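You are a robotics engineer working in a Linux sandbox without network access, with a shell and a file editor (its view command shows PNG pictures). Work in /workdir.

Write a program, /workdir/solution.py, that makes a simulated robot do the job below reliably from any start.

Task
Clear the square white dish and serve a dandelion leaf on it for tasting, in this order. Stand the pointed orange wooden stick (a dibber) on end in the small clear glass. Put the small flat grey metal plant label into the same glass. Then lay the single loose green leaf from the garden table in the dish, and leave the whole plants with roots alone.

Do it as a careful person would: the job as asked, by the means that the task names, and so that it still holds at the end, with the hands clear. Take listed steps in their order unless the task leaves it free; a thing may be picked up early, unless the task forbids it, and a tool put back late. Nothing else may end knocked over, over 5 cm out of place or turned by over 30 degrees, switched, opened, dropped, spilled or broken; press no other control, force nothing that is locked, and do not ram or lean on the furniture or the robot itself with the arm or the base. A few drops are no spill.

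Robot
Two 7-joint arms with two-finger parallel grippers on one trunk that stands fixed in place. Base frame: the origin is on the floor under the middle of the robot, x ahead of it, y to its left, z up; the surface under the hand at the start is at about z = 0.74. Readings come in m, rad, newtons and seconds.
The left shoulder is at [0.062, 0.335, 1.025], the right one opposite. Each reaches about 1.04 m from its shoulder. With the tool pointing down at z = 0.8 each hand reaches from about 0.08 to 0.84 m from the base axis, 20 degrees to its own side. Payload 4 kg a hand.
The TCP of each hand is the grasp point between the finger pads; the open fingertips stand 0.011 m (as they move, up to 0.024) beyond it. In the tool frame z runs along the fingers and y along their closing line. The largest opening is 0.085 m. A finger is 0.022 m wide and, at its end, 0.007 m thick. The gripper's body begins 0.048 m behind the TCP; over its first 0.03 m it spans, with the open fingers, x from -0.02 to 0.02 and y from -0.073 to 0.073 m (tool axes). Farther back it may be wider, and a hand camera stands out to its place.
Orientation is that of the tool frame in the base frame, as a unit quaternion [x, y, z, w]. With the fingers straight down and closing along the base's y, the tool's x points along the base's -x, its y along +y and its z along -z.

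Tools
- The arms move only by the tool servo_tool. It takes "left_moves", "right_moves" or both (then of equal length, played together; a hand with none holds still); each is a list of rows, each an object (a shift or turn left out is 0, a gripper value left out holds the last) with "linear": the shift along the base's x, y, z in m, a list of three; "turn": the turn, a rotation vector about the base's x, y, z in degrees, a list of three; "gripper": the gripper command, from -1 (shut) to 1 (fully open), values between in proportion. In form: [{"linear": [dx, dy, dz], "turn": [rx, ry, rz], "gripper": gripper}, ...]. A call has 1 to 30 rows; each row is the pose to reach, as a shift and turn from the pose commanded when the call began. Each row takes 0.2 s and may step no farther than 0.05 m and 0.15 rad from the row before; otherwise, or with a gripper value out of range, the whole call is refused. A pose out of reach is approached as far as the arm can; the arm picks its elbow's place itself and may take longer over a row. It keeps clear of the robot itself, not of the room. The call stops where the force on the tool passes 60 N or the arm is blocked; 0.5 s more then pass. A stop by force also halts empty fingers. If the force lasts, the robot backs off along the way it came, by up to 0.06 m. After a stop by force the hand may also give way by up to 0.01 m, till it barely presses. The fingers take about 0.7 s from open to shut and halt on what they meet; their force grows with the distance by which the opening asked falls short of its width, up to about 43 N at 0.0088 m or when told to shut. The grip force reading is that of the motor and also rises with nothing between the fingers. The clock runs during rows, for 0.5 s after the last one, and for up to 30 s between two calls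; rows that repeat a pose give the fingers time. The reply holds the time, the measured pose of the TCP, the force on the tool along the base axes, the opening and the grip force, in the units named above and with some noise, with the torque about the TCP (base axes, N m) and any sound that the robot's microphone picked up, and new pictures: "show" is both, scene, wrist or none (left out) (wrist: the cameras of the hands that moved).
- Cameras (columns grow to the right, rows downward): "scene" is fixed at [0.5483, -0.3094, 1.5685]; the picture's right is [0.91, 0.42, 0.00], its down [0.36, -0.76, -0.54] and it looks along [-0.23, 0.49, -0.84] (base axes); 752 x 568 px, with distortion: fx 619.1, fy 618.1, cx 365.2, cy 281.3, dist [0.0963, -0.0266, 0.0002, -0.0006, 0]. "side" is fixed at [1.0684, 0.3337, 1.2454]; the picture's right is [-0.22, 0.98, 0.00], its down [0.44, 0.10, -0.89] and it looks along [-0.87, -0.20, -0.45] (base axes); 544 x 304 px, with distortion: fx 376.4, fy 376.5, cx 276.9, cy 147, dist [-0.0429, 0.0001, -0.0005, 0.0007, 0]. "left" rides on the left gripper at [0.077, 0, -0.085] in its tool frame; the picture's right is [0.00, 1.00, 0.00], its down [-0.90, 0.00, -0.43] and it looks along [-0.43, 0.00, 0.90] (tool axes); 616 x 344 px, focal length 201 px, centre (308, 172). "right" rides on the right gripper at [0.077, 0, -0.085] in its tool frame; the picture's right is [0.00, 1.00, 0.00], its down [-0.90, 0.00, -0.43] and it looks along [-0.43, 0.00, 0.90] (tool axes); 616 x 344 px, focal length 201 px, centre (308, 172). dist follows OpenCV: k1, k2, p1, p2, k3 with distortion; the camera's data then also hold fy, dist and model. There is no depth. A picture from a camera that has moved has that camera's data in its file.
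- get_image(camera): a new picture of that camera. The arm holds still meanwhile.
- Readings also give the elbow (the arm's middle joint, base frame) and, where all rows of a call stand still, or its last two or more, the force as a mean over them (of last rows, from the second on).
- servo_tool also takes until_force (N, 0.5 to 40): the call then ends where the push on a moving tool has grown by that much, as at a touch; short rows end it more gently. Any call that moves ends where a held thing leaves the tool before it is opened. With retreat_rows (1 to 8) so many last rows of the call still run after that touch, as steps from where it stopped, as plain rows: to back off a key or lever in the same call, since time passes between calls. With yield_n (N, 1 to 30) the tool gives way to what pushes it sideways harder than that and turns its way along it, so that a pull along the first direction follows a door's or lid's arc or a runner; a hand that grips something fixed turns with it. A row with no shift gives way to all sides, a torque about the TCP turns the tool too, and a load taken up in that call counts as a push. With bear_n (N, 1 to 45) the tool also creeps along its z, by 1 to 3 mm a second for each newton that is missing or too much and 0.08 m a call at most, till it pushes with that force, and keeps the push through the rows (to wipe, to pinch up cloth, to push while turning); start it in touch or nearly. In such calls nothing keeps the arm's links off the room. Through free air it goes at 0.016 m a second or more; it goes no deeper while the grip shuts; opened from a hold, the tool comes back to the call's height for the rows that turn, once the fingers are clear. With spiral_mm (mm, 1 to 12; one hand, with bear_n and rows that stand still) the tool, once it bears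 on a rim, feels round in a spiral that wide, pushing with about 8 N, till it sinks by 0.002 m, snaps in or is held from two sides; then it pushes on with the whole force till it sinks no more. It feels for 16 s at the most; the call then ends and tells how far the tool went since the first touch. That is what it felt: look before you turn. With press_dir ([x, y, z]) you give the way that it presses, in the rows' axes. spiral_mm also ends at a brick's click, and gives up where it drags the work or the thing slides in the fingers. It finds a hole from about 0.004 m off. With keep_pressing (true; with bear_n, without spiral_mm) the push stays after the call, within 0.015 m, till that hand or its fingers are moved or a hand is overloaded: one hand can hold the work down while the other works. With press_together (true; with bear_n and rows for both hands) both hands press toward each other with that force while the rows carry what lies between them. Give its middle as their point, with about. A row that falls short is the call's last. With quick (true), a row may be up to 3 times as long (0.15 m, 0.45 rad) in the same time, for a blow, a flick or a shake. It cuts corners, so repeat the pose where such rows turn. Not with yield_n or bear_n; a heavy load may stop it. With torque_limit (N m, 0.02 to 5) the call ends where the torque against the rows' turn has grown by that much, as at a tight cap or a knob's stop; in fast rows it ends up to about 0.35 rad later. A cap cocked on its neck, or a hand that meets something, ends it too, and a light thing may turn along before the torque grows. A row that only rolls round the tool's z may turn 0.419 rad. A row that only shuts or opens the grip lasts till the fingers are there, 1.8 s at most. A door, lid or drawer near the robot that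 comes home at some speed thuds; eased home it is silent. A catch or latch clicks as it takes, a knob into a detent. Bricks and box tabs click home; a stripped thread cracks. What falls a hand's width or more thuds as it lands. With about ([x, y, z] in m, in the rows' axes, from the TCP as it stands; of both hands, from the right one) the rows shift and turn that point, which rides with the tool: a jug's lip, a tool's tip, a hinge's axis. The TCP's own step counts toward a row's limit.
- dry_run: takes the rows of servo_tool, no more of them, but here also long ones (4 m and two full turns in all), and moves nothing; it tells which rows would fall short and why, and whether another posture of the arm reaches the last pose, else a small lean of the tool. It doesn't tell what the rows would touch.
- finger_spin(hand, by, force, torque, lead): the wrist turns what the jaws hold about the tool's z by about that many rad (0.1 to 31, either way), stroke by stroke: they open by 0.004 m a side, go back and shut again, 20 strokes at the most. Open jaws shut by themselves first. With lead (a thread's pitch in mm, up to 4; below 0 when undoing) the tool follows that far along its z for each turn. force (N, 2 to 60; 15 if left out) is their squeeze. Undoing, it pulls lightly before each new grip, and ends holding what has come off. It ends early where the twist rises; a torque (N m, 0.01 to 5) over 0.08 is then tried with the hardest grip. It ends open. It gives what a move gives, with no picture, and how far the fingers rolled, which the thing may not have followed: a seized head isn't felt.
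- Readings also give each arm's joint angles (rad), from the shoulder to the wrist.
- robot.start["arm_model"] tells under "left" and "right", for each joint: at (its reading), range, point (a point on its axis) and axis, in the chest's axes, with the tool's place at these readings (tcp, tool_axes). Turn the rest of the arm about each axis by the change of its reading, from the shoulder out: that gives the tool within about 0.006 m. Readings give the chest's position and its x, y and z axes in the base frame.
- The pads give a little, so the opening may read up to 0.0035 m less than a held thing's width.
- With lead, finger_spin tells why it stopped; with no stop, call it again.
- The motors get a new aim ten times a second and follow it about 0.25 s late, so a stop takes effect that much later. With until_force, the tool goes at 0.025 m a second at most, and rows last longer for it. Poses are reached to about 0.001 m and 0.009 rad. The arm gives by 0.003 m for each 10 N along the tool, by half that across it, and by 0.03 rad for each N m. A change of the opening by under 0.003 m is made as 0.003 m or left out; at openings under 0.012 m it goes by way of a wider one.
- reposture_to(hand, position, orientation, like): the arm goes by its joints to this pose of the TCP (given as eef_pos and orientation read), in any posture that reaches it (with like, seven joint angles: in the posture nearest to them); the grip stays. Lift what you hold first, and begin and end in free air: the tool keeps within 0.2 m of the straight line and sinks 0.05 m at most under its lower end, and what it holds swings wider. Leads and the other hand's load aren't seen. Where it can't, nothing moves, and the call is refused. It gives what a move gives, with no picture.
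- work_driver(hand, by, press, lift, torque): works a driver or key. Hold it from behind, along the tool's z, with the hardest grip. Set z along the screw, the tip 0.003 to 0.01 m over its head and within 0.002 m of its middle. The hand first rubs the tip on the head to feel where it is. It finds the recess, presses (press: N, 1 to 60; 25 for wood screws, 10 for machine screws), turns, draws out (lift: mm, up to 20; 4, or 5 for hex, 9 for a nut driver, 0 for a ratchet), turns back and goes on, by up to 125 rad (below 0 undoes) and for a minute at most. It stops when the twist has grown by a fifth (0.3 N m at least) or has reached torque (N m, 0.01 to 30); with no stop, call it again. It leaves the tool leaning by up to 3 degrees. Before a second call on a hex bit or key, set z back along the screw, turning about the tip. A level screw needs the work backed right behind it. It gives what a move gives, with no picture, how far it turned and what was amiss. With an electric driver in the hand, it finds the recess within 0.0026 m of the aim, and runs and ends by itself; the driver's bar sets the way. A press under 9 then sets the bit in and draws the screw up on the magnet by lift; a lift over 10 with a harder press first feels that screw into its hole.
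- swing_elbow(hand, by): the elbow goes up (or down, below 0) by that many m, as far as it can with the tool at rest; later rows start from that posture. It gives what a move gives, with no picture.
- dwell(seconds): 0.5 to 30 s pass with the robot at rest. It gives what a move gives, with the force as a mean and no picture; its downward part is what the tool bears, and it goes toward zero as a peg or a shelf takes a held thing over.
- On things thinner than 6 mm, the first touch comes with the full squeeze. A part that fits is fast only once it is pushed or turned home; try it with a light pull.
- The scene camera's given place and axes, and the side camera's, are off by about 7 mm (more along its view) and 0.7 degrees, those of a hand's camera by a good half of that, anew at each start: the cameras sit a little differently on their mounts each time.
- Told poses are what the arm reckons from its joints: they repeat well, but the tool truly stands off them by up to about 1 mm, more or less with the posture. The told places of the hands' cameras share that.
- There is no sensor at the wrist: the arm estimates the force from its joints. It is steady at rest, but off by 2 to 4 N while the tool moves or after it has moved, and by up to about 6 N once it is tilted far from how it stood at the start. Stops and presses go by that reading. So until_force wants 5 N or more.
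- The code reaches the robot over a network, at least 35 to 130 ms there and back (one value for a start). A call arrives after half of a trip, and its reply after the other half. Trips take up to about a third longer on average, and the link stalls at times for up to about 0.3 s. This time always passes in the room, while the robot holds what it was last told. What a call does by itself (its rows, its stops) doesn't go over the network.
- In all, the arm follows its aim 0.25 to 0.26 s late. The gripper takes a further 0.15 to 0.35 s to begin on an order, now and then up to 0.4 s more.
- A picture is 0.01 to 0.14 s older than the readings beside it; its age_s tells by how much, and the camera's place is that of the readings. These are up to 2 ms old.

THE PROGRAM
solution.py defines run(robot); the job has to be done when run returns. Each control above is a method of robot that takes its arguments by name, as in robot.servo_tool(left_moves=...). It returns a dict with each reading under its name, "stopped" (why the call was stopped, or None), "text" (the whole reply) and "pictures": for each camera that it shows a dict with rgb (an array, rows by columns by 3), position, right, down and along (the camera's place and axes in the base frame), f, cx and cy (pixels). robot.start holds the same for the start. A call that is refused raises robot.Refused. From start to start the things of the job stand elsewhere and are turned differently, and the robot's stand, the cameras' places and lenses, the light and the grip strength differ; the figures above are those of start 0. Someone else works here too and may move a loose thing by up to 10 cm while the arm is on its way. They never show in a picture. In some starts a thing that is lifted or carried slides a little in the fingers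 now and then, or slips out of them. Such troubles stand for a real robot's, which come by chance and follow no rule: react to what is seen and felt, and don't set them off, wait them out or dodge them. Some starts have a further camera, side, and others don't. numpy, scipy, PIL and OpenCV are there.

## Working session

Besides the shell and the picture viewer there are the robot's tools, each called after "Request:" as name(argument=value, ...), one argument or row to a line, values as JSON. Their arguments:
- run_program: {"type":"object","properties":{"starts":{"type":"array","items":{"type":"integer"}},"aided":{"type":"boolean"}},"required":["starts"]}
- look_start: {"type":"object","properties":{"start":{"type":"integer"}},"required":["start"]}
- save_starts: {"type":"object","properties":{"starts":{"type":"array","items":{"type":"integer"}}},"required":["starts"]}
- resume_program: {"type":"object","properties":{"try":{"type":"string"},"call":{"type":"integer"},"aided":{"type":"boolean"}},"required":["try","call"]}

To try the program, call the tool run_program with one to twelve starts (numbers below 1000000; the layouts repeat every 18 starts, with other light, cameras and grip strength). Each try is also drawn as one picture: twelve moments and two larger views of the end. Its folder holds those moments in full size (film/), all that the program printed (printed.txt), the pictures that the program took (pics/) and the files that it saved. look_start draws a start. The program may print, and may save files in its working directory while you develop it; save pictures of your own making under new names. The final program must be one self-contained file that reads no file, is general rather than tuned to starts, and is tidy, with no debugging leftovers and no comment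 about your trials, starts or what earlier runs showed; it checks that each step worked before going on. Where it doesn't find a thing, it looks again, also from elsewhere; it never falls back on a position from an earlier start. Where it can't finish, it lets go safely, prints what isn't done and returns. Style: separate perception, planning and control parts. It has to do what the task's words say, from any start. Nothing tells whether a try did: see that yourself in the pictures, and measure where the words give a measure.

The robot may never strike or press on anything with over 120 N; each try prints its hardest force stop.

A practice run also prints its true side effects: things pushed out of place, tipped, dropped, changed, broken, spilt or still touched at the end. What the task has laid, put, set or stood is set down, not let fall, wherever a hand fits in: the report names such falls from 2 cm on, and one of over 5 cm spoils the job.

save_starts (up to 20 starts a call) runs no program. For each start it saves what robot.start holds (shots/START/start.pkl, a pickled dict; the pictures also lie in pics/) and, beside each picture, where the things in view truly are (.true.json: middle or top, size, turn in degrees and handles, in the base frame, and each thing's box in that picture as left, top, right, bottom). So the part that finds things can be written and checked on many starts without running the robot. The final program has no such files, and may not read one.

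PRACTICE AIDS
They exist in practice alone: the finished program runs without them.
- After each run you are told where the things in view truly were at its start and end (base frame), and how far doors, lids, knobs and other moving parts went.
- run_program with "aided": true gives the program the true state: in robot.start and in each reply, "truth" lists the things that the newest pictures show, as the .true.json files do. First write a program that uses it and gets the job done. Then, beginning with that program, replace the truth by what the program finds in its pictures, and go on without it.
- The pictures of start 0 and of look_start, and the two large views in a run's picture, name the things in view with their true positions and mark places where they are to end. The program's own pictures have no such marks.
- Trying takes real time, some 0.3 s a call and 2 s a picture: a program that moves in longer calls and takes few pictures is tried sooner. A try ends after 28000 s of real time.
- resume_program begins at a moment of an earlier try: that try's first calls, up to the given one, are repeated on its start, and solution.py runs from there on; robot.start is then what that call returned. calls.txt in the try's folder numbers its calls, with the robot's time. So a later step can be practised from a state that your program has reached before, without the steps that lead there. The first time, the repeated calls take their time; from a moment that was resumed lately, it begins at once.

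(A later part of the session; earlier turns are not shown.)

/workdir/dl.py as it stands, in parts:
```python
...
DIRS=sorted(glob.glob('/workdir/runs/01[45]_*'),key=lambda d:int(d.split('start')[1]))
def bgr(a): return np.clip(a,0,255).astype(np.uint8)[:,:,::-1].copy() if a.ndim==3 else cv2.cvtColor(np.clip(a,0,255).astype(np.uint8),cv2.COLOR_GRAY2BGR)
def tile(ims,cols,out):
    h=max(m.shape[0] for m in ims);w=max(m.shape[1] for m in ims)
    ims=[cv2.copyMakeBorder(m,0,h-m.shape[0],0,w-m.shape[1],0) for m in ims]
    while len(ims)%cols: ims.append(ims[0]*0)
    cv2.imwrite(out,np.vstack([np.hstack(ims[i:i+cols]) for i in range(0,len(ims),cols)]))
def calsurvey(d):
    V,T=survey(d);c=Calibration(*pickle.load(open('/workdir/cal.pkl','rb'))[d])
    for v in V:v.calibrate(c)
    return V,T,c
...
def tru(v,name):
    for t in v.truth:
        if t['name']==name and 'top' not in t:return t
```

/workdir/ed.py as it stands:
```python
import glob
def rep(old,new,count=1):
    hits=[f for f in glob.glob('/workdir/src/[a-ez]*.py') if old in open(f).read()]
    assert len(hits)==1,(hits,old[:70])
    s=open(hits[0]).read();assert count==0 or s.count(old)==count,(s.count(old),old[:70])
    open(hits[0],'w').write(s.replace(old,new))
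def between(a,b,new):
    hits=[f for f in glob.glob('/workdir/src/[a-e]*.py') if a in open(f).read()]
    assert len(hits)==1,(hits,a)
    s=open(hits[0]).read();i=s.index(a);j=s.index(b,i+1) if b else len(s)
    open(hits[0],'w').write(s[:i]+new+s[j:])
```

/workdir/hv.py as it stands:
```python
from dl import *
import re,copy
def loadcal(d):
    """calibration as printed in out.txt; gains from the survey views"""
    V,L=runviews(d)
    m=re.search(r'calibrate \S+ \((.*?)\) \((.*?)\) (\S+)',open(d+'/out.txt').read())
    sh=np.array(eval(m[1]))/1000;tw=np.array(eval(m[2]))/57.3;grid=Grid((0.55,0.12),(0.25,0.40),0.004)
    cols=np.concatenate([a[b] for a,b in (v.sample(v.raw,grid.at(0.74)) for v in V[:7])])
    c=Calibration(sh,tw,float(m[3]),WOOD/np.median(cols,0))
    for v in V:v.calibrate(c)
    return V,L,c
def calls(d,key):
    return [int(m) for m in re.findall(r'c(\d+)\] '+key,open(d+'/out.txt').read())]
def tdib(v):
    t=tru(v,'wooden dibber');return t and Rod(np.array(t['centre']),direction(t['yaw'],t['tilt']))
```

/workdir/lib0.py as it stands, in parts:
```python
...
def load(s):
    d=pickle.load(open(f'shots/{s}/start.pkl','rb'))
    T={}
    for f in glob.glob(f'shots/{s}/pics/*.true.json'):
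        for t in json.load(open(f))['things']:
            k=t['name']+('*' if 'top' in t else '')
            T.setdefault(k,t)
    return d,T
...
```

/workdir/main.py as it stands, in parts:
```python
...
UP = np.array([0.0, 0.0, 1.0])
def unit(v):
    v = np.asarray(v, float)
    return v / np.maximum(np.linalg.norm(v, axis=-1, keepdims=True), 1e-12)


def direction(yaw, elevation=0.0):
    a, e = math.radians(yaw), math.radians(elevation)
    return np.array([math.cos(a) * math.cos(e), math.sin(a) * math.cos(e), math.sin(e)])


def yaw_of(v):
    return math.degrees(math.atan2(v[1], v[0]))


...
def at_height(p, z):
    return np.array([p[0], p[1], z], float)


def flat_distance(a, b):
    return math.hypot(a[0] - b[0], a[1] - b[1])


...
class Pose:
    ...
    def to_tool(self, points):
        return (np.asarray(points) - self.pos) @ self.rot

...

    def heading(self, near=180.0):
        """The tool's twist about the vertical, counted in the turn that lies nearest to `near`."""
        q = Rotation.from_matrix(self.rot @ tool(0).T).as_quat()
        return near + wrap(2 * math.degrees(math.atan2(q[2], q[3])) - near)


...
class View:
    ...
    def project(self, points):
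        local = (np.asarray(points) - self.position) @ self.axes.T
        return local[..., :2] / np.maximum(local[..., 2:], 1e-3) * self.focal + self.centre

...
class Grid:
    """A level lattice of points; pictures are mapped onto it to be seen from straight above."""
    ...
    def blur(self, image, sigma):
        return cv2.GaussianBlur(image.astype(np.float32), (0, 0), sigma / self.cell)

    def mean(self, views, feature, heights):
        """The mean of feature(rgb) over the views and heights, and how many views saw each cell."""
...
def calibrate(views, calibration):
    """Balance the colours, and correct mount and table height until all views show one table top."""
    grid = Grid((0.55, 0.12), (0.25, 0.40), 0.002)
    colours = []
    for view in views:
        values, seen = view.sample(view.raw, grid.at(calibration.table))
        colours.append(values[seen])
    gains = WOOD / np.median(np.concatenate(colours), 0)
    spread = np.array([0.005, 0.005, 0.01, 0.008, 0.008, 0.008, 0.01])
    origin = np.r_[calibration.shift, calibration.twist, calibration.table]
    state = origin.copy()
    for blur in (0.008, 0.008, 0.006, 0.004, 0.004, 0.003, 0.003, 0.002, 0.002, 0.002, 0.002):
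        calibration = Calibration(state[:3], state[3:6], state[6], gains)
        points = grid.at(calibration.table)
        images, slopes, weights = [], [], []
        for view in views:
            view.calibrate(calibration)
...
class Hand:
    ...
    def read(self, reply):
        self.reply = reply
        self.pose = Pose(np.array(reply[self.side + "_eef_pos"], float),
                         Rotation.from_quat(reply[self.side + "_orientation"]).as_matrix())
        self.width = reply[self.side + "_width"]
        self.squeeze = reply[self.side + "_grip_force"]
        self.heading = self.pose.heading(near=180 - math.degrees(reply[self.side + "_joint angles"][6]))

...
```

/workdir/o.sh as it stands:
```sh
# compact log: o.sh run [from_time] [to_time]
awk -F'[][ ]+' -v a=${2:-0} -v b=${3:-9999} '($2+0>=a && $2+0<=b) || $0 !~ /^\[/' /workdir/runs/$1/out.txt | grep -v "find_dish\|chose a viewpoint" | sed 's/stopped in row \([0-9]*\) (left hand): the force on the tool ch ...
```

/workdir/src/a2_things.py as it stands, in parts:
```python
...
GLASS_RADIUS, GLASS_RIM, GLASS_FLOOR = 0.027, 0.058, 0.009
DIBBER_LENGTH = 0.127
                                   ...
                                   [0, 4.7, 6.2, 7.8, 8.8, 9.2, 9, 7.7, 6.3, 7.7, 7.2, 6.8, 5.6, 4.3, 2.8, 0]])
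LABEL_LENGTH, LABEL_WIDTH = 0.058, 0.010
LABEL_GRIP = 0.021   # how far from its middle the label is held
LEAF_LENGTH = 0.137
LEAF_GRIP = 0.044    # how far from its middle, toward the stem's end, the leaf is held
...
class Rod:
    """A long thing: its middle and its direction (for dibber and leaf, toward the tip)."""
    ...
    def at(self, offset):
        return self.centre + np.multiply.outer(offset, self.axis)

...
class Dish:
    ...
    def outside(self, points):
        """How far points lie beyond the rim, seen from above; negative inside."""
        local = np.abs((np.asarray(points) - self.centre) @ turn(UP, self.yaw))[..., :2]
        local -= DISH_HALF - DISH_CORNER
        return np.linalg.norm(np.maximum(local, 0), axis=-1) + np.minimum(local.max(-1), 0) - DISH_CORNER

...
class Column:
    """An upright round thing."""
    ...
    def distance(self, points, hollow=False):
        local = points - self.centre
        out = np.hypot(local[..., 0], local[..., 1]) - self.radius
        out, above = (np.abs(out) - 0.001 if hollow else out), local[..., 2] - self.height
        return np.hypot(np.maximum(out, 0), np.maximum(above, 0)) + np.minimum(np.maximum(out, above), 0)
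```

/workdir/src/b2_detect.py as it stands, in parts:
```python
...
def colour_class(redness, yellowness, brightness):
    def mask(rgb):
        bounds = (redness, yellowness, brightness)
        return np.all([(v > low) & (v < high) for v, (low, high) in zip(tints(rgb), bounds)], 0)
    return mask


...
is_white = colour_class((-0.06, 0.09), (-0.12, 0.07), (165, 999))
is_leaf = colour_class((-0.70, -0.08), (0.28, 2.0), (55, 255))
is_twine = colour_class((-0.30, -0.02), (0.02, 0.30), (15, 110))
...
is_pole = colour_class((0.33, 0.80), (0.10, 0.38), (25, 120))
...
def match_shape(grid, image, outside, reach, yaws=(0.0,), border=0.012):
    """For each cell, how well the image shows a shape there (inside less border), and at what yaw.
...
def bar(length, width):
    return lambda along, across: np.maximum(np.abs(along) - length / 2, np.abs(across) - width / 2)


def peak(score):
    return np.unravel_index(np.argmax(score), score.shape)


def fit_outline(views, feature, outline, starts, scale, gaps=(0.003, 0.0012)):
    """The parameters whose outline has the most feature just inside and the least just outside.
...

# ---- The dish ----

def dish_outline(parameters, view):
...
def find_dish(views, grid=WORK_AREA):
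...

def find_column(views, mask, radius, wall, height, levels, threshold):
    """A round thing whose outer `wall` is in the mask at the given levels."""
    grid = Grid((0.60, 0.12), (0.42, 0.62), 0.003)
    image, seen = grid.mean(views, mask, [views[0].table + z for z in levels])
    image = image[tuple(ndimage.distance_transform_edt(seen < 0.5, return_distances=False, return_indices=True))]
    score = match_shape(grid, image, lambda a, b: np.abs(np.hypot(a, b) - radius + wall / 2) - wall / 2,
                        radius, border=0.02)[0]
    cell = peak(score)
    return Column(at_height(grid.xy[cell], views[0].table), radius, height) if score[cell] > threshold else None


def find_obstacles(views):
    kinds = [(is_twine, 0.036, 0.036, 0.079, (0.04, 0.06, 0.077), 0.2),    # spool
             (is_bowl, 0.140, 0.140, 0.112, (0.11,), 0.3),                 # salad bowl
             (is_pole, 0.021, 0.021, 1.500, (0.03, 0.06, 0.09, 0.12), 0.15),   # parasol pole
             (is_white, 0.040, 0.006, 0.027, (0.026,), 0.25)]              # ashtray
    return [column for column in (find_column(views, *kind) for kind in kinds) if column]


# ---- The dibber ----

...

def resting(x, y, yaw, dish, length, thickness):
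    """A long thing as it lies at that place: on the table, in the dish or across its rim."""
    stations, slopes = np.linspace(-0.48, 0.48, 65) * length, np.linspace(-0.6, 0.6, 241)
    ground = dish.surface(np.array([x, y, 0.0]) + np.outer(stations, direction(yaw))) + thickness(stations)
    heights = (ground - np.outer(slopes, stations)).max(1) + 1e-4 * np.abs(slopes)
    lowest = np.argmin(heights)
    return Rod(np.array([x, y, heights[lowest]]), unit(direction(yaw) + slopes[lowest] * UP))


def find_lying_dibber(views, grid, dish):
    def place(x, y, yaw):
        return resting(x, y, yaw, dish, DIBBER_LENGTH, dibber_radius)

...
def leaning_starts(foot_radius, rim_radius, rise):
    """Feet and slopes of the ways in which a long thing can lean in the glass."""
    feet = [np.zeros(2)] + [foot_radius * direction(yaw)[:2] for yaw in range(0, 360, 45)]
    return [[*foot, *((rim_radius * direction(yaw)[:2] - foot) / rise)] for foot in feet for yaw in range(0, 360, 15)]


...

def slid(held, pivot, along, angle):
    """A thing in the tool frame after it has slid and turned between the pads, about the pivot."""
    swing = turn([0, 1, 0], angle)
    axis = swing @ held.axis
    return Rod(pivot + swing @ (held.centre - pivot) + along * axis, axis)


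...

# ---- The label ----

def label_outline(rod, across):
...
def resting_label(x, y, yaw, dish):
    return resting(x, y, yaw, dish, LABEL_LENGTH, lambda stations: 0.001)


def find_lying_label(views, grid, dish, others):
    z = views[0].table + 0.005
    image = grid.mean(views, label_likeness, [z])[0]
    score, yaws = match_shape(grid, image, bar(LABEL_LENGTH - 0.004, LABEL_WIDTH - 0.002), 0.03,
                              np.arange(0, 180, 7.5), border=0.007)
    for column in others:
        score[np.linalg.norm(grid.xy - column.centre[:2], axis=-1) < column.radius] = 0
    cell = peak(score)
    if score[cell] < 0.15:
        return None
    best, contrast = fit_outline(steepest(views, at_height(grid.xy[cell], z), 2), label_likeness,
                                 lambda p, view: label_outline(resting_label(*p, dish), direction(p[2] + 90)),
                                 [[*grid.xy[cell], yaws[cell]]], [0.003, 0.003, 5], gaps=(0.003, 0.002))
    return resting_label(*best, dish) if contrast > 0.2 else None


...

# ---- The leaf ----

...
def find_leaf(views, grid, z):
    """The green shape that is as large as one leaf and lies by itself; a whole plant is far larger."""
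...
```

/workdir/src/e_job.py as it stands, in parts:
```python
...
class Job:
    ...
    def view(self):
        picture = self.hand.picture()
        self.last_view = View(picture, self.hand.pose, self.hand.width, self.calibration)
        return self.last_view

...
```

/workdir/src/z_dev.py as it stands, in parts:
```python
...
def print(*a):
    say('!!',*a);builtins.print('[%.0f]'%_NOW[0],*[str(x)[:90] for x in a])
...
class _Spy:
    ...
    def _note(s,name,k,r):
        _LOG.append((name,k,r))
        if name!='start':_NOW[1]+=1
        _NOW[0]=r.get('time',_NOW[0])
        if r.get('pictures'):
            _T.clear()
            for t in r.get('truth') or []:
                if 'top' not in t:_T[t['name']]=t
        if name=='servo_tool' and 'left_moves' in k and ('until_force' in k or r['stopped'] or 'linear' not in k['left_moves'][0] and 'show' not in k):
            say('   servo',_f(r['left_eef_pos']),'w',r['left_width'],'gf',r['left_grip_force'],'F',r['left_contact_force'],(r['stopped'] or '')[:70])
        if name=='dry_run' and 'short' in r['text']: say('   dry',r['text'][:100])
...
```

```bash
cd /workdir && cat > t1.py <<'E'
from hv import *
import os
for d in sorted(glob.glob('runs/02[123]*')):
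    L=pickle.load(open(d+'/log.pkl','rb'))
    J=np.array([r['left_joint angles'] for n,k,r in L if 'left_joint angles' in r])
    bad=(np.abs(J[:,0])>1.3)|(J[:,1]<0)
    print(os.path.basename(d),J[0].round(1),'bad %.2f'%bad.mean(),'first',np.argmax(bad) if bad.any() else None,'short',sum('fall short' in r['text'] for n,k,r in L if n=='dry_run'),J[np.argmax(bad)].round(1) if bad.any() else '')
print([ (round(j['range'][0],2),round(j['range'][1],2)) for j in L[0][2]['arm_model']['left']['joints']] if 'joints' in L[0][2]['arm_model']['left'] else L[0][2]['arm_model']['left'].keys())
S=[pickle.load(open(f,'rb'))['left_joint angles'] for f in sorted(glob.glob('shots/*/start.pkl'))]
print(len(S));print(np.array(S).round(1)[[i for i,s in enumerate(S) if abs(s[0])>1.3 or s[1]<0]])
E
python t1.py
```

```text
021_start36 [ 0.5  0.3  0.8  1.6 -0.2  1.3 -2.8] bad 0.00 first None short 0 
021_start39 [-0.8  0.6 -1.6  1.6  0.6  1.6  2.4] bad 0.00 first None short 0 
021_start41 [ 0.   0.3  0.7  1.3 -0.2  1.6 -2.5] bad 0.00 first None short 0 
021_start47 [-0.1  0.1 -0.5  1.5  0.1  1.5  2.8] bad 0.00 first None short 0 
022_start36 [ 0.5  0.3  0.8  1.6 -0.2  1.3 -2.8] bad 0.02 first 34 short 0 [ 0.2 -0.  -0.2  2.4  0.   0.6 -0.2]
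022_start39 [-0.8  0.6 -1.6  1.6  0.6  1.6  2.4] bad 0.00 first None short 0 
023_start37 [ 0.1  0.5  0.7  1.4 -0.3  1.3 -2.5] bad 0.00 first None short 0 
023_start38 [ 2.2 -0.8  1.4  1.6  0.8  1.7  2.4] bad 0.12 first 0 short 2 [ 2.2 -0.8  1.4  1.6  0.8  1.7  2.4]
023_start40 [-0.3  0.4 -0.6  1.5  0.2  1.3  2.8] bad 0.00 first None short 0 
023_start41 [ 0.   0.3  0.7  1.3 -0.2  1.6 -2.5] bad 0.00 first None short 0 
023_start43 [ 0.6  0.4  1.1  1.4 -0.4  1.5 -2.6] bad 0.00 first None short 2 
023_start45 [-0.5  0.5 -1.1  1.5  0.4  1.4  2.6] bad 0.00 first None short 0 
023_start47 [-0.1  0.1 -0.5  1.5  0.1  1.5  2.8] bad 0.02 first 72 short 0 [ 1.3  0.3  0.4  2.   0.   0.8 -1.1]
023_start50 [ 0.5  0.6  1.2  1.5 -0.6  1.4 -2.4] bad 0.00 first None short 0 
dict_keys(['at', 'range', 'point', 'axis', 'slides', 'tcp', 'tool_axes'])
18
[[ 2.1 -0.7  1.2  1.6  0.7  1.8  2.4]]
```

```bash
cd /workdir && cat > t2.py <<'E'
from hv import *
import os
# false positives of the lying-label finder once the label is in the glass; leaf re-look
for d in sorted(glob.glob('runs/02[23]*')):
    V,L,c=loadcal(d);txt=open(d+'/out.txt').read()
    T={}
    for v in V[:8]:
        for t in v.truth:
            if 'top' not in t:T[t['name']]=t
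    dish=Dish(at_height(T['square dish']['centre'],c.table),T['square dish']['yaw'])
    obs=find_obstacles(V[:7])
    g=[tru(v,'small glass') for v in V];g=[x for x in g if x][-1];glass=Column(at_height(g['centre'],c.table),GLASS_RADIUS,GLASS_RIM)
    out=[]
    for v in V[7:]:
        t=tru(v,'zinc plant label')
        if v.width<0.08: continue
        p=v.position+v.axes[2]*(c.table-v.position[2])/v.axes[2][2]
        r=find_lying_label([v],Grid(p[:2],0.25,0.0015),dish,obs+[glass])
        out.append('%d:%s'%(v.call,'-' if not r else 'ok' if t and flat_distance(t['centre'],r.centre)<0.006 else 'FALSE%s'%(r.centre*1000).round()))
    print(os.path.basename(d),' '.join(out))
    for cl in calls(d,'chose the leaf'):
        v=[v for v in V if v.call==cl+1][0];t=tru(v,'dandelion leaf')
        a=find_leaf([v],Grid(v.pose.pos[:2],0.2,0.0015),c.table+0.002)
        print('   leaf relook',a and (v.pose.to_tool(a.at(-LEAF_GRIP))*1000).round(1),a and round(yaw_of(a.axis@v.pose.rot)))
E
python t2.py
```

```text
022_start36 22:FALSE[101. 331. 741.] 25:ok 46:- 49:ok 52:ok 89:- 92:FALSE[160. 119. 741.] 95:FALSE[ 159. -263.  741.] 114:FALSE[316. 228. 741.]
   leaf relook [-2.2 -0.9 81.6] 0
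022_start39 22:- 25:ok 47:FALSE[364. 304. 741.] 50:- 53:ok 89:FALSE[367. 310. 741.] 92:- 95:- 98:- 101:- 104:FALSE[272.  -9. 741.] 107:- 110:- 113:FALSE[362. 300. 741.] 116:FALSE[284. 197. 741.] 119:FALSE[320. 189. 741.] 122:- 125:- 144:-
   leaf relook None None
023_start37 22:FALSE[159. 244. 740.] 25:ok 47:FALSE[159.  49. 740.] 50:ok 53:ok 81:FALSE[159.  45. 740.] 84:ok 87:- 106:ok
   leaf relook [ 1.4  0.2 82. ] 0
023_start38 25:ok 38:FALSE[162. 437. 746.] 41:FALSE[160. 265. 746.] 44:ok 52:FALSE[162. 436. 746.] 55:FALSE[160. 425. 746.] 58:ok 66:FALSE[162. 436. 746.] 69:FALSE[159. 137. 746.] 72:ok 100:- 103:- 106:ok 138:FALSE[304. 295. 746.] 141:- 144:FALSE[665.  96. 746.] 163:FALSE[676.  80. 746.]
   leaf relook None None
023_start40 22:FALSE[ 66. 155. 742.] 25:ok 40:- 43:- 46:ok 62:- 65:- 68:ok 84:- 87:- 90:ok 106:- 109:- 112:ok 128:- 131:- 134:ok 150:FALSE[133. -75. 742.] 153:-
023_start41 22:- 25:ok 38:FALSE[234. 533. 742.] 41:FALSE[671. 108. 742.] 44:ok 67:FALSE[392. 733. 742.] 70:FALSE[238. 459. 742.] 73:ok 78:FALSE[219. 488. 742.] 81:FALSE[681. 109. 742.] 84:FALSE[666.  89. 742.] 98:ok 101:FALSE[658.  94. 742.] 118:ok 121:FALSE[656.  95. 742.] 135:ok 138:FALSE[664.  89. 742.] 155:ok 158:FALSE[666.  88. 742.] 175:ok 178:FALSE[677.  85. 742.] 195:ok
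   leaf relook [ 1.1 -0.9 81.6] 1
   leaf relook [-4.   0.  81.8] -1
   leaf relook [-1.  -0.3 81.9] -1
   leaf relook [ 0.4 -0.3 82.3] 1
   leaf relook [-4.8 -0.2 81.8] 0
   leaf relook [-3.5  0.  82.1] 1
023_start43 22:- 25:ok 49:FALSE[200. 127. 743.] 52:ok 55:ok 83:- 86:FALSE[ 19. 291. 743.] 89:- 108:FALSE[460. 175. 748.]
   leaf relook None None
023_start45 22:FALSE[230. 115. 741.] 25:ok 47:FALSE[228.  41. 741.] 50:- 53:ok 95:FALSE[228.  40. 741.] 98:- 101:- 120:FALSE[279. 118. 741.]
   leaf relook [ 1.1 -0.8 81.6] 1
023_start47 22:- 25:ok 47:- 50:ok 53:ok 90:- 93:- 96:FALSE[292.  71. 742.] 115:FALSE[317.  25. 742.]
   leaf relook [-1.  -0.3 82.2] 1
023_start50 22:ok 25:ok 48:ok 52:ok 55:ok 88:FALSE[450. 191. 753.] 91:ok 94:- 113:ok
   leaf relook None None
```

```bash
cd /workdir && cat > t2.py <<'E'
from hv import *
import os,dl
_fo=dl.fit_outline;C=[0]
def fo(*a,**k):
    r=_fo(*a,**k);C[0]=r[1];return r
dl.fit_outline=fo
R=[];ims=[]
for d in sorted(glob.glob('runs/02[23]*')):
    V,L,c=loadcal(d)
    T={}
    for v in V[:8]:
        for t in v.truth:
            if 'top' not in t:T[t['name']]=t
    dish=Dish(at_height(T['square dish']['centre'],c.table),T['square dish']['yaw'])
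    obs=find_obstacles(V[:7])
    g=[tru(v,'small glass') for v in V];g=[x for x in g if x][-1];glass=Column(at_height(g['centre'],c.table),GLASS_RADIUS,GLASS_RIM)
    for v in V[7:]:
        t=tru(v,'zinc plant label')
        p=v.position+v.axes[2]*(c.table-v.position[2])/v.axes[2][2]
        if v.width<0.0145 and v.width>0.005: continue
        r=find_lying_label([v],Grid(p[:2],0.25,0.0015),dish,obs+[glass])
        if r:
            ok=bool(t and flat_distance(t['centre'],r.centre)<0.006)
            u,w=v.project(r.centre).astype(int)
            a=cv2.resize(cv2.getRectSubPix(bgr(v.rgb*1.1),(90,90),(float(u),float(w))),None,fx=1.3,fy=1.3)
            cv2.putText(a,'%s/%d %.2f'%(d[-2:],v.call,C[0]),(1,12),0,0.42,(0,160,0) if ok else (0,0,255),1)
            R.append((ok,C[0],a,d,v.call,r))
    for cl in calls(d,'chose the leaf')[:1]:
        v=[v for v in V if v.call==cl+1][0];ims.append(bgr(v.rgb)[:,200:420])
print('true',np.sort([r[1] for r in R if r[0]]).round(2));print('false',np.sort([r[1] for r in R if not r[0]]).round(2))
F=sorted([r for r in R if not r[0]],key=lambda r:-r[1])[:30];Tt=sorted([r for r in R if r[0]],key=lambda r:r[1])[:10]
tile([r[2] for r in F+Tt],10,'m.png');tile(ims,5,'m2.png')
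E
python t2.py
```

```text
true [0.21 0.34 0.36 0.37 0.38 0.42 0.45 0.46 0.46 0.47 0.47 0.48 0.49 0.5  0.51 0.54 0.55 0.58 0.59 0.6  0.61 0.61 0.61 0.62 0.63 0.64 0.65 0.66 0.66 0.67 0.67
 0.67 0.67 0.67 0.68 0.68 0.68 0.68 0.68 0.69 0.7  0.7  0.71 0.71 0.72 0.72 0.72 0.73 0.73 0.74 0.74 0.75 0.75 0.75 0.75 0.75 0.76 0.76 0.76 0.76 0.77 0.77
 0.77 0.77 0.77 0.77 0.77 0.77 0.78 0.78 0.78 0.78 0.78 0.79 0.79 0.79 0.79 0.79 0.79 0.79 0.79 0.8  0.8  0.8  0.8  0.81 0.81 0.81 0.82 0.82 0.86 0.88]
false [0.2  0.2  0.21 0.21 0.21 0.22 0.22 0.22 0.23 0.23 0.23 0.23 0.23 0.24 0.24 0.24 0.25 0.25 0.25 0.25 0.26 0.26 0.26 0.26 0.27 0.27 0.27 0.27 0.27 0.28 0.28
 0.29 0.3  0.32 0.32 0.33 0.33 0.33 0.34 0.35 0.35 0.35 0.35 0.36 0.36 0.36 0.37 0.37 0.38 0.38 0.39 0.39 0.41 0.43 0.43 0.43 0.45 0.46 0.49 0.52 0.56 0.56
 0.59 0.67 0.71 0.76]
```

View /workdir/m.png

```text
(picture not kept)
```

View /workdir/m2.png

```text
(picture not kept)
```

```bash
cd /workdir && cat > t1.py <<'E'
from hv import *
import collections
C=collections.Counter()
for d in sorted(glob.glob('runs/02[123]*')):
    L=pickle.load(open(d+'/log.pkl','rb'))
    for i,(n,k,r) in enumerate(L):
        s=r.get('stopped')
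        if s:
            C[re.sub(r'[-\d.]+','#',s)]+=1
            if 'force on the tool changed' not in s: print(d[-2:],i,r['left_width'],r['left_grip_force'],np.round(r['left_eef_pos'],3),'from',np.round(L[i-1][2].get('left_eef_pos',[0]),3),s[:60],[l for l in r['text'].split('\n') if 'sound' in l.lower() or 'hear' in l.lower()])
for k,v in C.items():print(v,k)
print(r['text'][:900])
E
python t1.py
```

```text
37 76 0.0068 0.0 [0.498 0.198 0.881] from [0] stopped in row 4 (left hand): the held thing left the tool;  []
38 33 0.0 30.6 [0.443 0.127 0.832] from [0.443 0.127 0.783] stopped in row 5 (left hand): the held thing left the tool;  []
40 35 0.0 19.0 [0.439 0.173 0.929] from [0] stopped in row 4 (left hand): the held thing left the tool;  []
41 33 0.0 31.5 [0.443 0.176 0.828] from [0.444 0.176 0.778] stopped in row 5 (left hand): the held thing left the tool;  []
50 83 0.0072 0.0 [0.471 0.188 0.882] from [0] stopped in row 5 (left hand): the held thing left the tool;  []
38 stopped in row # (left hand): the force on the tool changed by as much as was asked; the commanded pose now lies on the row's line, as far along as the tool got
5 stopped in row # (left hand): the held thing left the tool; the commanded pose is now the measured one
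time: 186.0
left_eef_pos: [0.5098, 0.2283, 0.9908]
left_orientation: [0.847, -0.524, 0.076, 0.044]
left_contact_force: [0.1, 0.3, 0.4]
left_torque: [-0.13, 0.06, 0.08]
left_width: 0.0851
left_grip_force: 0.1
left_joint angles: [-0.103, 0.36, -0.314, 1.637, -0.033, 1.051, 0.937]
left_elbow: [0.205, 0.3509, 1.419]
right_eef_pos: [0.2697, -0.5799, 1.08]
right_orientation: [0.665, 0.747, 0.0, 0.002]
right_contact_force: [-0.7, -1.6, 1.4]
right_torque: [0.23, -0.17, 0.07]
right_width: 0.0851
right_grip_force: 0.1
right_joint angles: [-0.468, 0.028, 0.426, 1.724, -0.01, 1.388, 2.583]
right_elbow: [0.0699, -0.3419, 1.4451]
left joints allow a turn about the tool's z of: [3.142, -4.363]
chest position: [0.0, 0.0, 1.0247]
chest axes: [[1.0, 0.0, 0.0], [0.0, 1.0, 0.0], [0.0, 0.0, 1.0]]
```

```bash
cd /workdir && cp -r src src_bak1 && cat > t1.py <<'E'
from ed import *
# ---------------- geometry
rep('''    def heading(self, near=180.0):''','''    def near(self, other, distance, angle):
        swing = Rotation.from_matrix(self.rot @ other.rot.T).magnitude()
        return np.linalg.norm(self.pos - other.pos) < distance and swing < math.radians(angle)

    def heading(self, near=180.0):''')
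rep('''LABEL_GRIP = 0.021   # how far from its middle the label is held
''','')
rep('''LABEL_LENGTH, LABEL_WIDTH =''','''DIBBER_BALANCE = -0.010   # its centre of gravity lies toward the handle
LABEL_LENGTH, LABEL_WIDTH =''')
rep("spread = np.array([0.005, 0.005, 0.01, 0.008, 0.008, 0.008, 0.01])","spread = np.array([0.005, 0.005, 0.01, 0.008, 0.008, 0.008, 0.001])")
# ---------------- perception
rep('''is_leaf = colour''','''is_wood = colour_class((0.06, 0.26), (0.02, 0.26), (45, 240))
is_leaf = colour''')
between("def find_column(","# ---- The dibber ----",'''def find_column(views, dish, mask, radius, wall, height, levels, threshold):
    """A round thing beside the dish whose outer `wall` is in the mask at the given levels."""
    grid = Grid((0.60, 0.12), (0.42, 0.62), 0.003)
    image, seen = grid.mean(views, mask, [views[0].table + z for z in levels])
    image = image[tuple(ndimage.distance_transform_edt(seen < 0.5, return_distances=False, return_indices=True))]
    score = match_shape(grid, image, lambda a, b: np.abs(np.hypot(a, b) - radius + wall / 2) - wall / 2,
                        radius, border=0.02)[0]
    score[dish.outside(grid.at(0.0)) < 0.5 * radius] = 0
    cell = peak(score)
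    return Column(at_height(grid.xy[cell], views[0].table), radius, height) if score[cell] > threshold else None


def find_obstacles(views, dish):
    kinds = [(is_twine, 0.036, 0.036, 0.079, (0.04, 0.06, 0.077), 0.2),        # spool
             (is_bowl, 0.140, 0.140, 0.112, (0.11,), 0.3),                     # salad bowl
             (is_pole, 0.021, 0.021, 1.500, (0.03, 0.06, 0.09, 0.12), 0.15),   # parasol pole
             (is_white, 0.040, 0.006, 0.027, (0.026,), 0.25)]                  # ashtray
    return [column for column in (find_column(views, dish, *kind) for kind in kinds) if column]


def behind(view, points, column):
    """Which of the points on the table the view shows through or behind the column."""
    rays = (view.position - points) / (view.position - points)[..., 2:]
    heights = np.linspace(0, min(column.height, 0.12), 5)
    return np.min([column.distance(points + height * rays) for height in heights], 0) < 0.002


''')
rep('''def resting(x, y, yaw, dish, length, thickness):''','''def resting(x, y, yaw, dish, length, thickness, balance=0.0):''')
rep('''.max(1) + 1e-4 * np.abs(slopes)
    lowest = np.argmin(heights)''','''.max(1)
    lowest = np.argmin(heights + balance * slopes + 1e-4 * np.abs(slopes))''')
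rep("return resting(x, y, yaw, dish, DIBBER_LENGTH, dibber_radius)","return resting(x, y, yaw, dish, DIBBER_LENGTH, dibber_radius, DIBBER_BALANCE)")
between("def slid(held","# ---- The label ----","")
between("def find_lying_label(","# ---- The leaf ----",'''def find_lying_label(view, grid, dish, others):
    """The grey strip that has table or dish all round it."""
    z = view.table + 0.005
    image, seen = grid.mean([view], label_likeness, [z])
    score, yaws = match_shape(grid, image, bar(LABEL_LENGTH - 0.004, LABEL_WIDTH - 0.002), 0.03,
                              np.arange(0, 180, 7.5), border=0.007)
    ground = grid.mean([view], lambda rgb: is_wood(rgb) | is_white(rgb), [z])[0]
    score[grid.blur(np.maximum(ground, 0.5 * (1 - seen)), 0.018) < 0.5] = 0
    for column in others:
        score[behind(view, grid.at(view.table), column)] = 0
    cell = peak(score)
    if score[cell] < 0.15:
        return None
    best, contrast = fit_outline([view], label_likeness,
                                 lambda p, _: label_outline(resting_label(*p, dish), direction(p[2] + 90)),
                                 [[*grid.xy[cell], yaws[cell]]], [0.003, 0.003, 5], gaps=(0.003, 0.002))
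    return resting_label(*best, dish) if contrast > 0.28 else None


def label_in_glass(views, glass):
    """How clearly the views agree on a label that leans in the glass."""
    def outline(p, view):
        axis = unit([p[2], p[3], 1.0])
        rod = Rod(glass.centre + [p[0], p[1], GLASS_FLOOR] + LABEL_LENGTH / 2 * axis, axis)
        return label_outline(rod, 0.8 * unit(np.cross(axis, rod.centre - view.position)))

    return fit_outline(views, label_likeness, outline, leaning_starts(0.014, 0.023, 0.049),
                       [0.003, 0.003, 0.06, 0.06], gaps=(0.003,))[1]


''')
E
python t1.py; sed -i 's/find_obstacles(V\[:7\])/find_obstacles(V[:7],dish)/; s/find_lying_label(\[v\]/find_lying_label(v/' t2.py; python t2.py; python - <<'E'
import glob,json
print(sorted({t['centre'][2] for f in glob.glob('/workdir/shots/*/pics/*scene.true.json')+glob.glob('/workdir/pics/*scene.true.json') for t in (lambda j:j if isinstance(j,list) else j.get('things',[]))(json.load(open(f))) if t['name']=='square dish' and 'centre' in t}))
E
```

```text
true [0.34 0.36 0.37 0.38 0.41 0.43 0.45 0.46 0.46 0.47 0.47 0.48 0.49 0.5  0.51 0.54 0.55 0.58 0.59 0.6  0.61 0.61 0.61 0.62 0.63 0.64 0.64 0.65 0.66 0.66 0.67
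 0.67 0.67 0.67 0.67 0.67 0.68 0.68 0.68 0.68 0.68 0.69 0.7  0.7  0.71 0.71 0.71 0.72 0.72 0.72 0.73 0.73 0.74 0.74 0.75 0.75 0.75 0.75 0.75 0.76 0.76 0.76
 0.76 0.76 0.77 0.77 0.77 0.77 0.77 0.77 0.77 0.78 0.78 0.78 0.78 0.78 0.79 0.79 0.79 0.79 0.79 0.79 0.79 0.79 0.8  0.8  0.8  0.8  0.81 0.81 0.81 0.82 0.82
 0.86 0.88]
false [0.28 0.28 0.28 0.29 0.29 0.29 0.3  0.3  0.3  0.3  0.3  0.3  0.31 0.31 0.31 0.31 0.32 0.32 0.32 0.32 0.33 0.33 0.33 0.33 0.33 0.34 0.34 0.36 0.36 0.36 0.36
 0.37 0.37 0.37 0.38 0.41 0.41 0.44 0.48 0.51]
[0.749]
```

View /workdir/m.png

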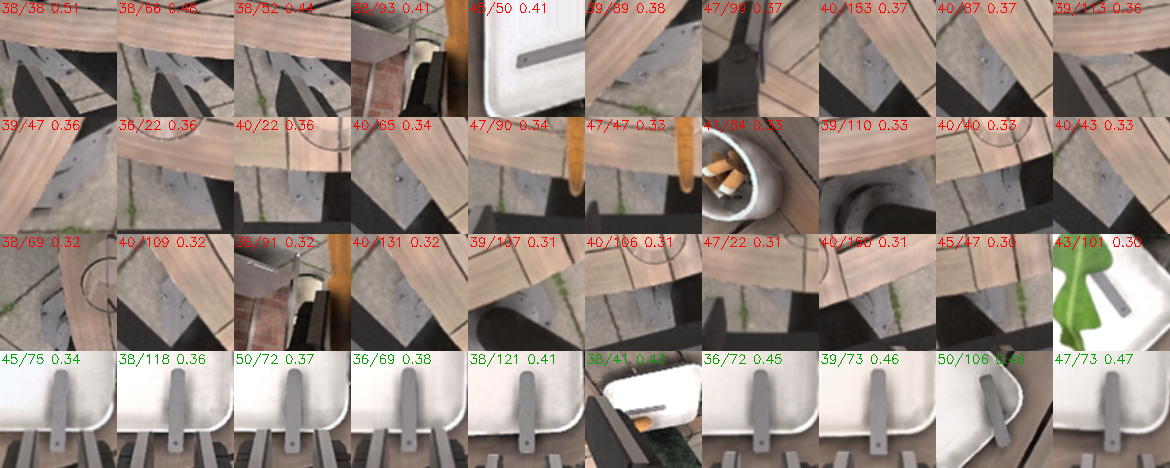

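```bash
cd /workdir && cat > t1.py <<'E'
from hv import *
ims=[]
for d in DIRS[:11:2]:
    V,T,c=calsurvey(d)
    g=Grid((0.55,0.12),(0.45,0.65),0.004)
    rgb=np.dstack([g.mean(V,lambda r:r[...,k],[c.table])[0] for k in range(3)])
    w,seen=g.mean(V,colour_class((0.095,0.26),(0.02,0.24),(45,240)),[c.table])
    ims+= [bgr(rgb)[::-1,::-1],bgr(w*255)[::-1,::-1]]
tile(ims,4,'m.png')
E
python t1.py
```

```text
(no output)
```

View /workdir/m.png

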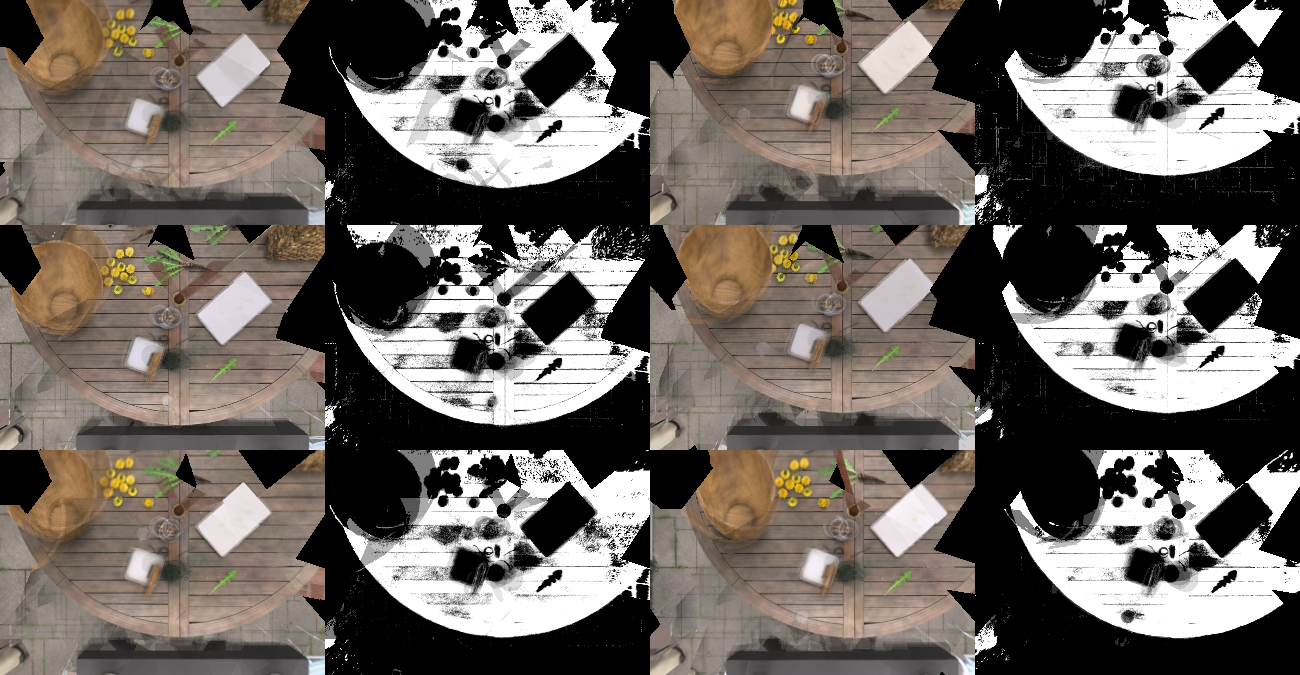

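```bash
cd /workdir && cat > t1.py <<'E'
from ed import *
rep("is_wood = colour_class((0.06, 0.26), (0.02, 0.26), (45, 240))","is_wood = colour_class((0.095, 0.26), (0.02, 0.24), (45, 240))")
rep('''# ---- The dish ----
''','''# ---- The table ----

def find_table(views):
    """The round table top, from the part of its edge that faces the robot."""
    normals = np.array([direction(yaw) for yaw in range(130, 231, 2)])

    def outline(p, view):
        return [p[0], p[1], view.table] + p[2] * normals, normals

    starts = itertools.product(np.arange(0.75, 1.06, 0.03), np.arange(-0.2, 0.21, 0.05), [0.63])
    (x, y, radius), _ = fit_outline(views, is_wood, outline, starts, [0.02, 0.02, 0.02], gaps=(0.04, 0.01))
    return Column(np.array([x, y, views[0].table]), radius, 0.0)


# ---- The dish ----
''')
E
python t1.py; cat > t3.py <<'E'
from hv import *
import os
def sets():
    for d in DIRS:
        V,T,c=calsurvey(d);yield d,V,T,c
    for d in sorted(glob.glob('runs/02[23]*')):
        V,L,c=loadcal(d);T={}
        for v in V[:8]:
            for t in v.truth:
                if 'top' not in t:T[t['name']]=t
        yield d,V[:len([v for v in V if v.call<=calls(d,'calibrate')[0]])],T,c
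if __name__=='__main__':
  for d,V,T,c in sets():
    dish=find_dish(V);t=time.time();tb=find_table(V);t=time.time()-t
    D=np.array(T['square dish']['centre'][:2]);ob={o.radius:o.centre[:2] for o in find_obstacles(V,dish)}
    f=lambda a:'(%4.0f,%4.0f)'%tuple(a*1000)
    print(d[-2:],len(V),'table',f(tb.centre[:2]-D),'%.3f %.1fs'%(tb.radius,t),' '.join(n+(f(ob[r]-D-np.array(ref)) if r in ob else '(   none  )') for n,r,ref in (('spool',0.036,(-0.021,-0.105)),('bowl',0.14,(0.188,0.319)),('pole',0.021,(0.228,-0.138)),('ash',0.04,(0.143,-0.089)))))
E
python t3.py
```

```text
18 10 table ( 412,-140) 0.690 0.4s spool(   1,   1) bowl(  -4,   0) pole(   1,   1) ash(  -1,  -0)
20 10 table ( 351,-126) 0.633 0.3s spool(  -2,  -3) bowl(  -7,  -1) pole(   1,   0) ash(  -1,  -1)
21 10 table ( 338,-127) 0.622 0.2s spool(   2,   0) bowl(  -9,   2) pole(  -1,   3) ash(   0,   2)
22 10 table ( 355,-135) 0.636 0.3s spool(   1,  -2) bowl(  -4,  -3) pole(   1,  -2) ash(  -1,  -3)
25 10 table ( 345,-131) 0.628 0.3s spool(  -0,   1) bowl(  -5,   0) pole(  -0,   1) ash(  -2,  -0)
27 10 table ( 369,-129) 0.649 0.3s spool(   1,   0) bowl(  -4,  -1) pole(   1,   0) ash(  -1,  -1)
28 10 table ( 426,-143) 0.704 0.3s spool(  -2,   0) bowl(  -7,  -1) pole(   1,   3) ash(  -1,  -1)
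31 10 table ( 410,-139) 0.689 0.3s spool(   2,   1) bowl( -24, -15) pole(  26,  -8) ash(   0,  -0)
32 10 table ( 414,-140) 0.690 0.3s spool(   1,   1) bowl(  -7,  -3) pole(   1,   1) ash(   2,  -0)
33 10 table ( 422,-138) 0.699 0.3s spool(   1,   0) bowl(  -7,  -4) pole(  -2,   0) ash(  -1,  -1)
34 10 table ( 364,-129) 0.646 0.3s spool(  -2,   2) bowl( -10,   1) pole(-344,-442) ash(  -1,   1)
36 7 table ( 431,-138) 0.705 0.2s spool(   1,   1) bowl(  -7,  -9) pole(  40, -29) ash(   2,  -0)
39 7 table ( 366,-127) 0.645 0.2s spool(  -1,   0) bowl( -15, -10) pole(  -4,  36) ash(   0,   2)
37 7 table ( 339,-127) 0.618 0.2s spool(   2,   1) bowl(  -9,   0) pole(  -4,  13) ash(   0,  -0)
38 6 table ( 372,-129) 0.650 0.2s spool(  -2,   3) bowl(  -7,  -4) pole( -14,  21) ash(  -1,  -1)
40 7 table ( 352,-132) 0.633 0.2s spool(  -2,   4) bowl( -16,  -6) pole(  37, -35) ash(  -1,  -0)
41 7 table ( 351,-130) 0.630 0.2s spool(   1,   1) bowl(  -1,   0) pole(  55, -53) ash(   none  )
43 7 table ( 359,-133) 0.642 0.2s spool(  -0,   1) bowl(  -2,  -3) pole(  -0,   1) ash(  -2,  -0)
45 7 table ( 387,-133) 0.666 0.2s spool(   1,   0) bowl(  -1,  -1) pole(  10,  -3) ash(  -1,   2)
47 7 table ( 420,-139) 0.696 0.2s spool(   1,   0) bowl(  -1,  -4) pole(  -5,   6) ash(  -1,   2)
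50 7 table ( 397,-136) 0.674 0.3s spool(   1,   1) bowl(  -1,  -3) pole(  -5,  10) ash(  -1,  -0)
```

```bash
cd /workdir && cat > t1.py <<'E'
from t3 import *
ims=[]
for d,V,T,c in sets():
    if d[-2:] not in('41','40','36','34'):continue
    P=np.array(T['square dish']['centre'])+[0.228,-0.138,0];P[2]=0.74
    row=[]
    for v in V:
        p=v.project(P+np.outer([0,0.05,0.1,0.15],UP));l=(P+0.03*UP-v.position)@v.axes.T
        if l[2]>0 and -20<p[0,0]<636 and -20<p[0,1]<364:
            a=bgr(v.rgb*1.2);m=is_pole(v.rgb);b=a.copy();b[m]=(255,0,255)
            for q in p:cv2.circle(a,tuple(q.astype(int).tolist()),2,(0,255,0),-1)
            f=lambda a:cv2.getRectSubPix(a,(130,130),tuple(np.clip(p[1],[65,65],[551,279]).tolist()))
            row.append(np.hstack([f(a),f(b)]))
    ims+=(row+[row[0]*0]*5)[:5]
tile(ims,5,'m.png')
E
python t1.py
```

```text
(no output)
```

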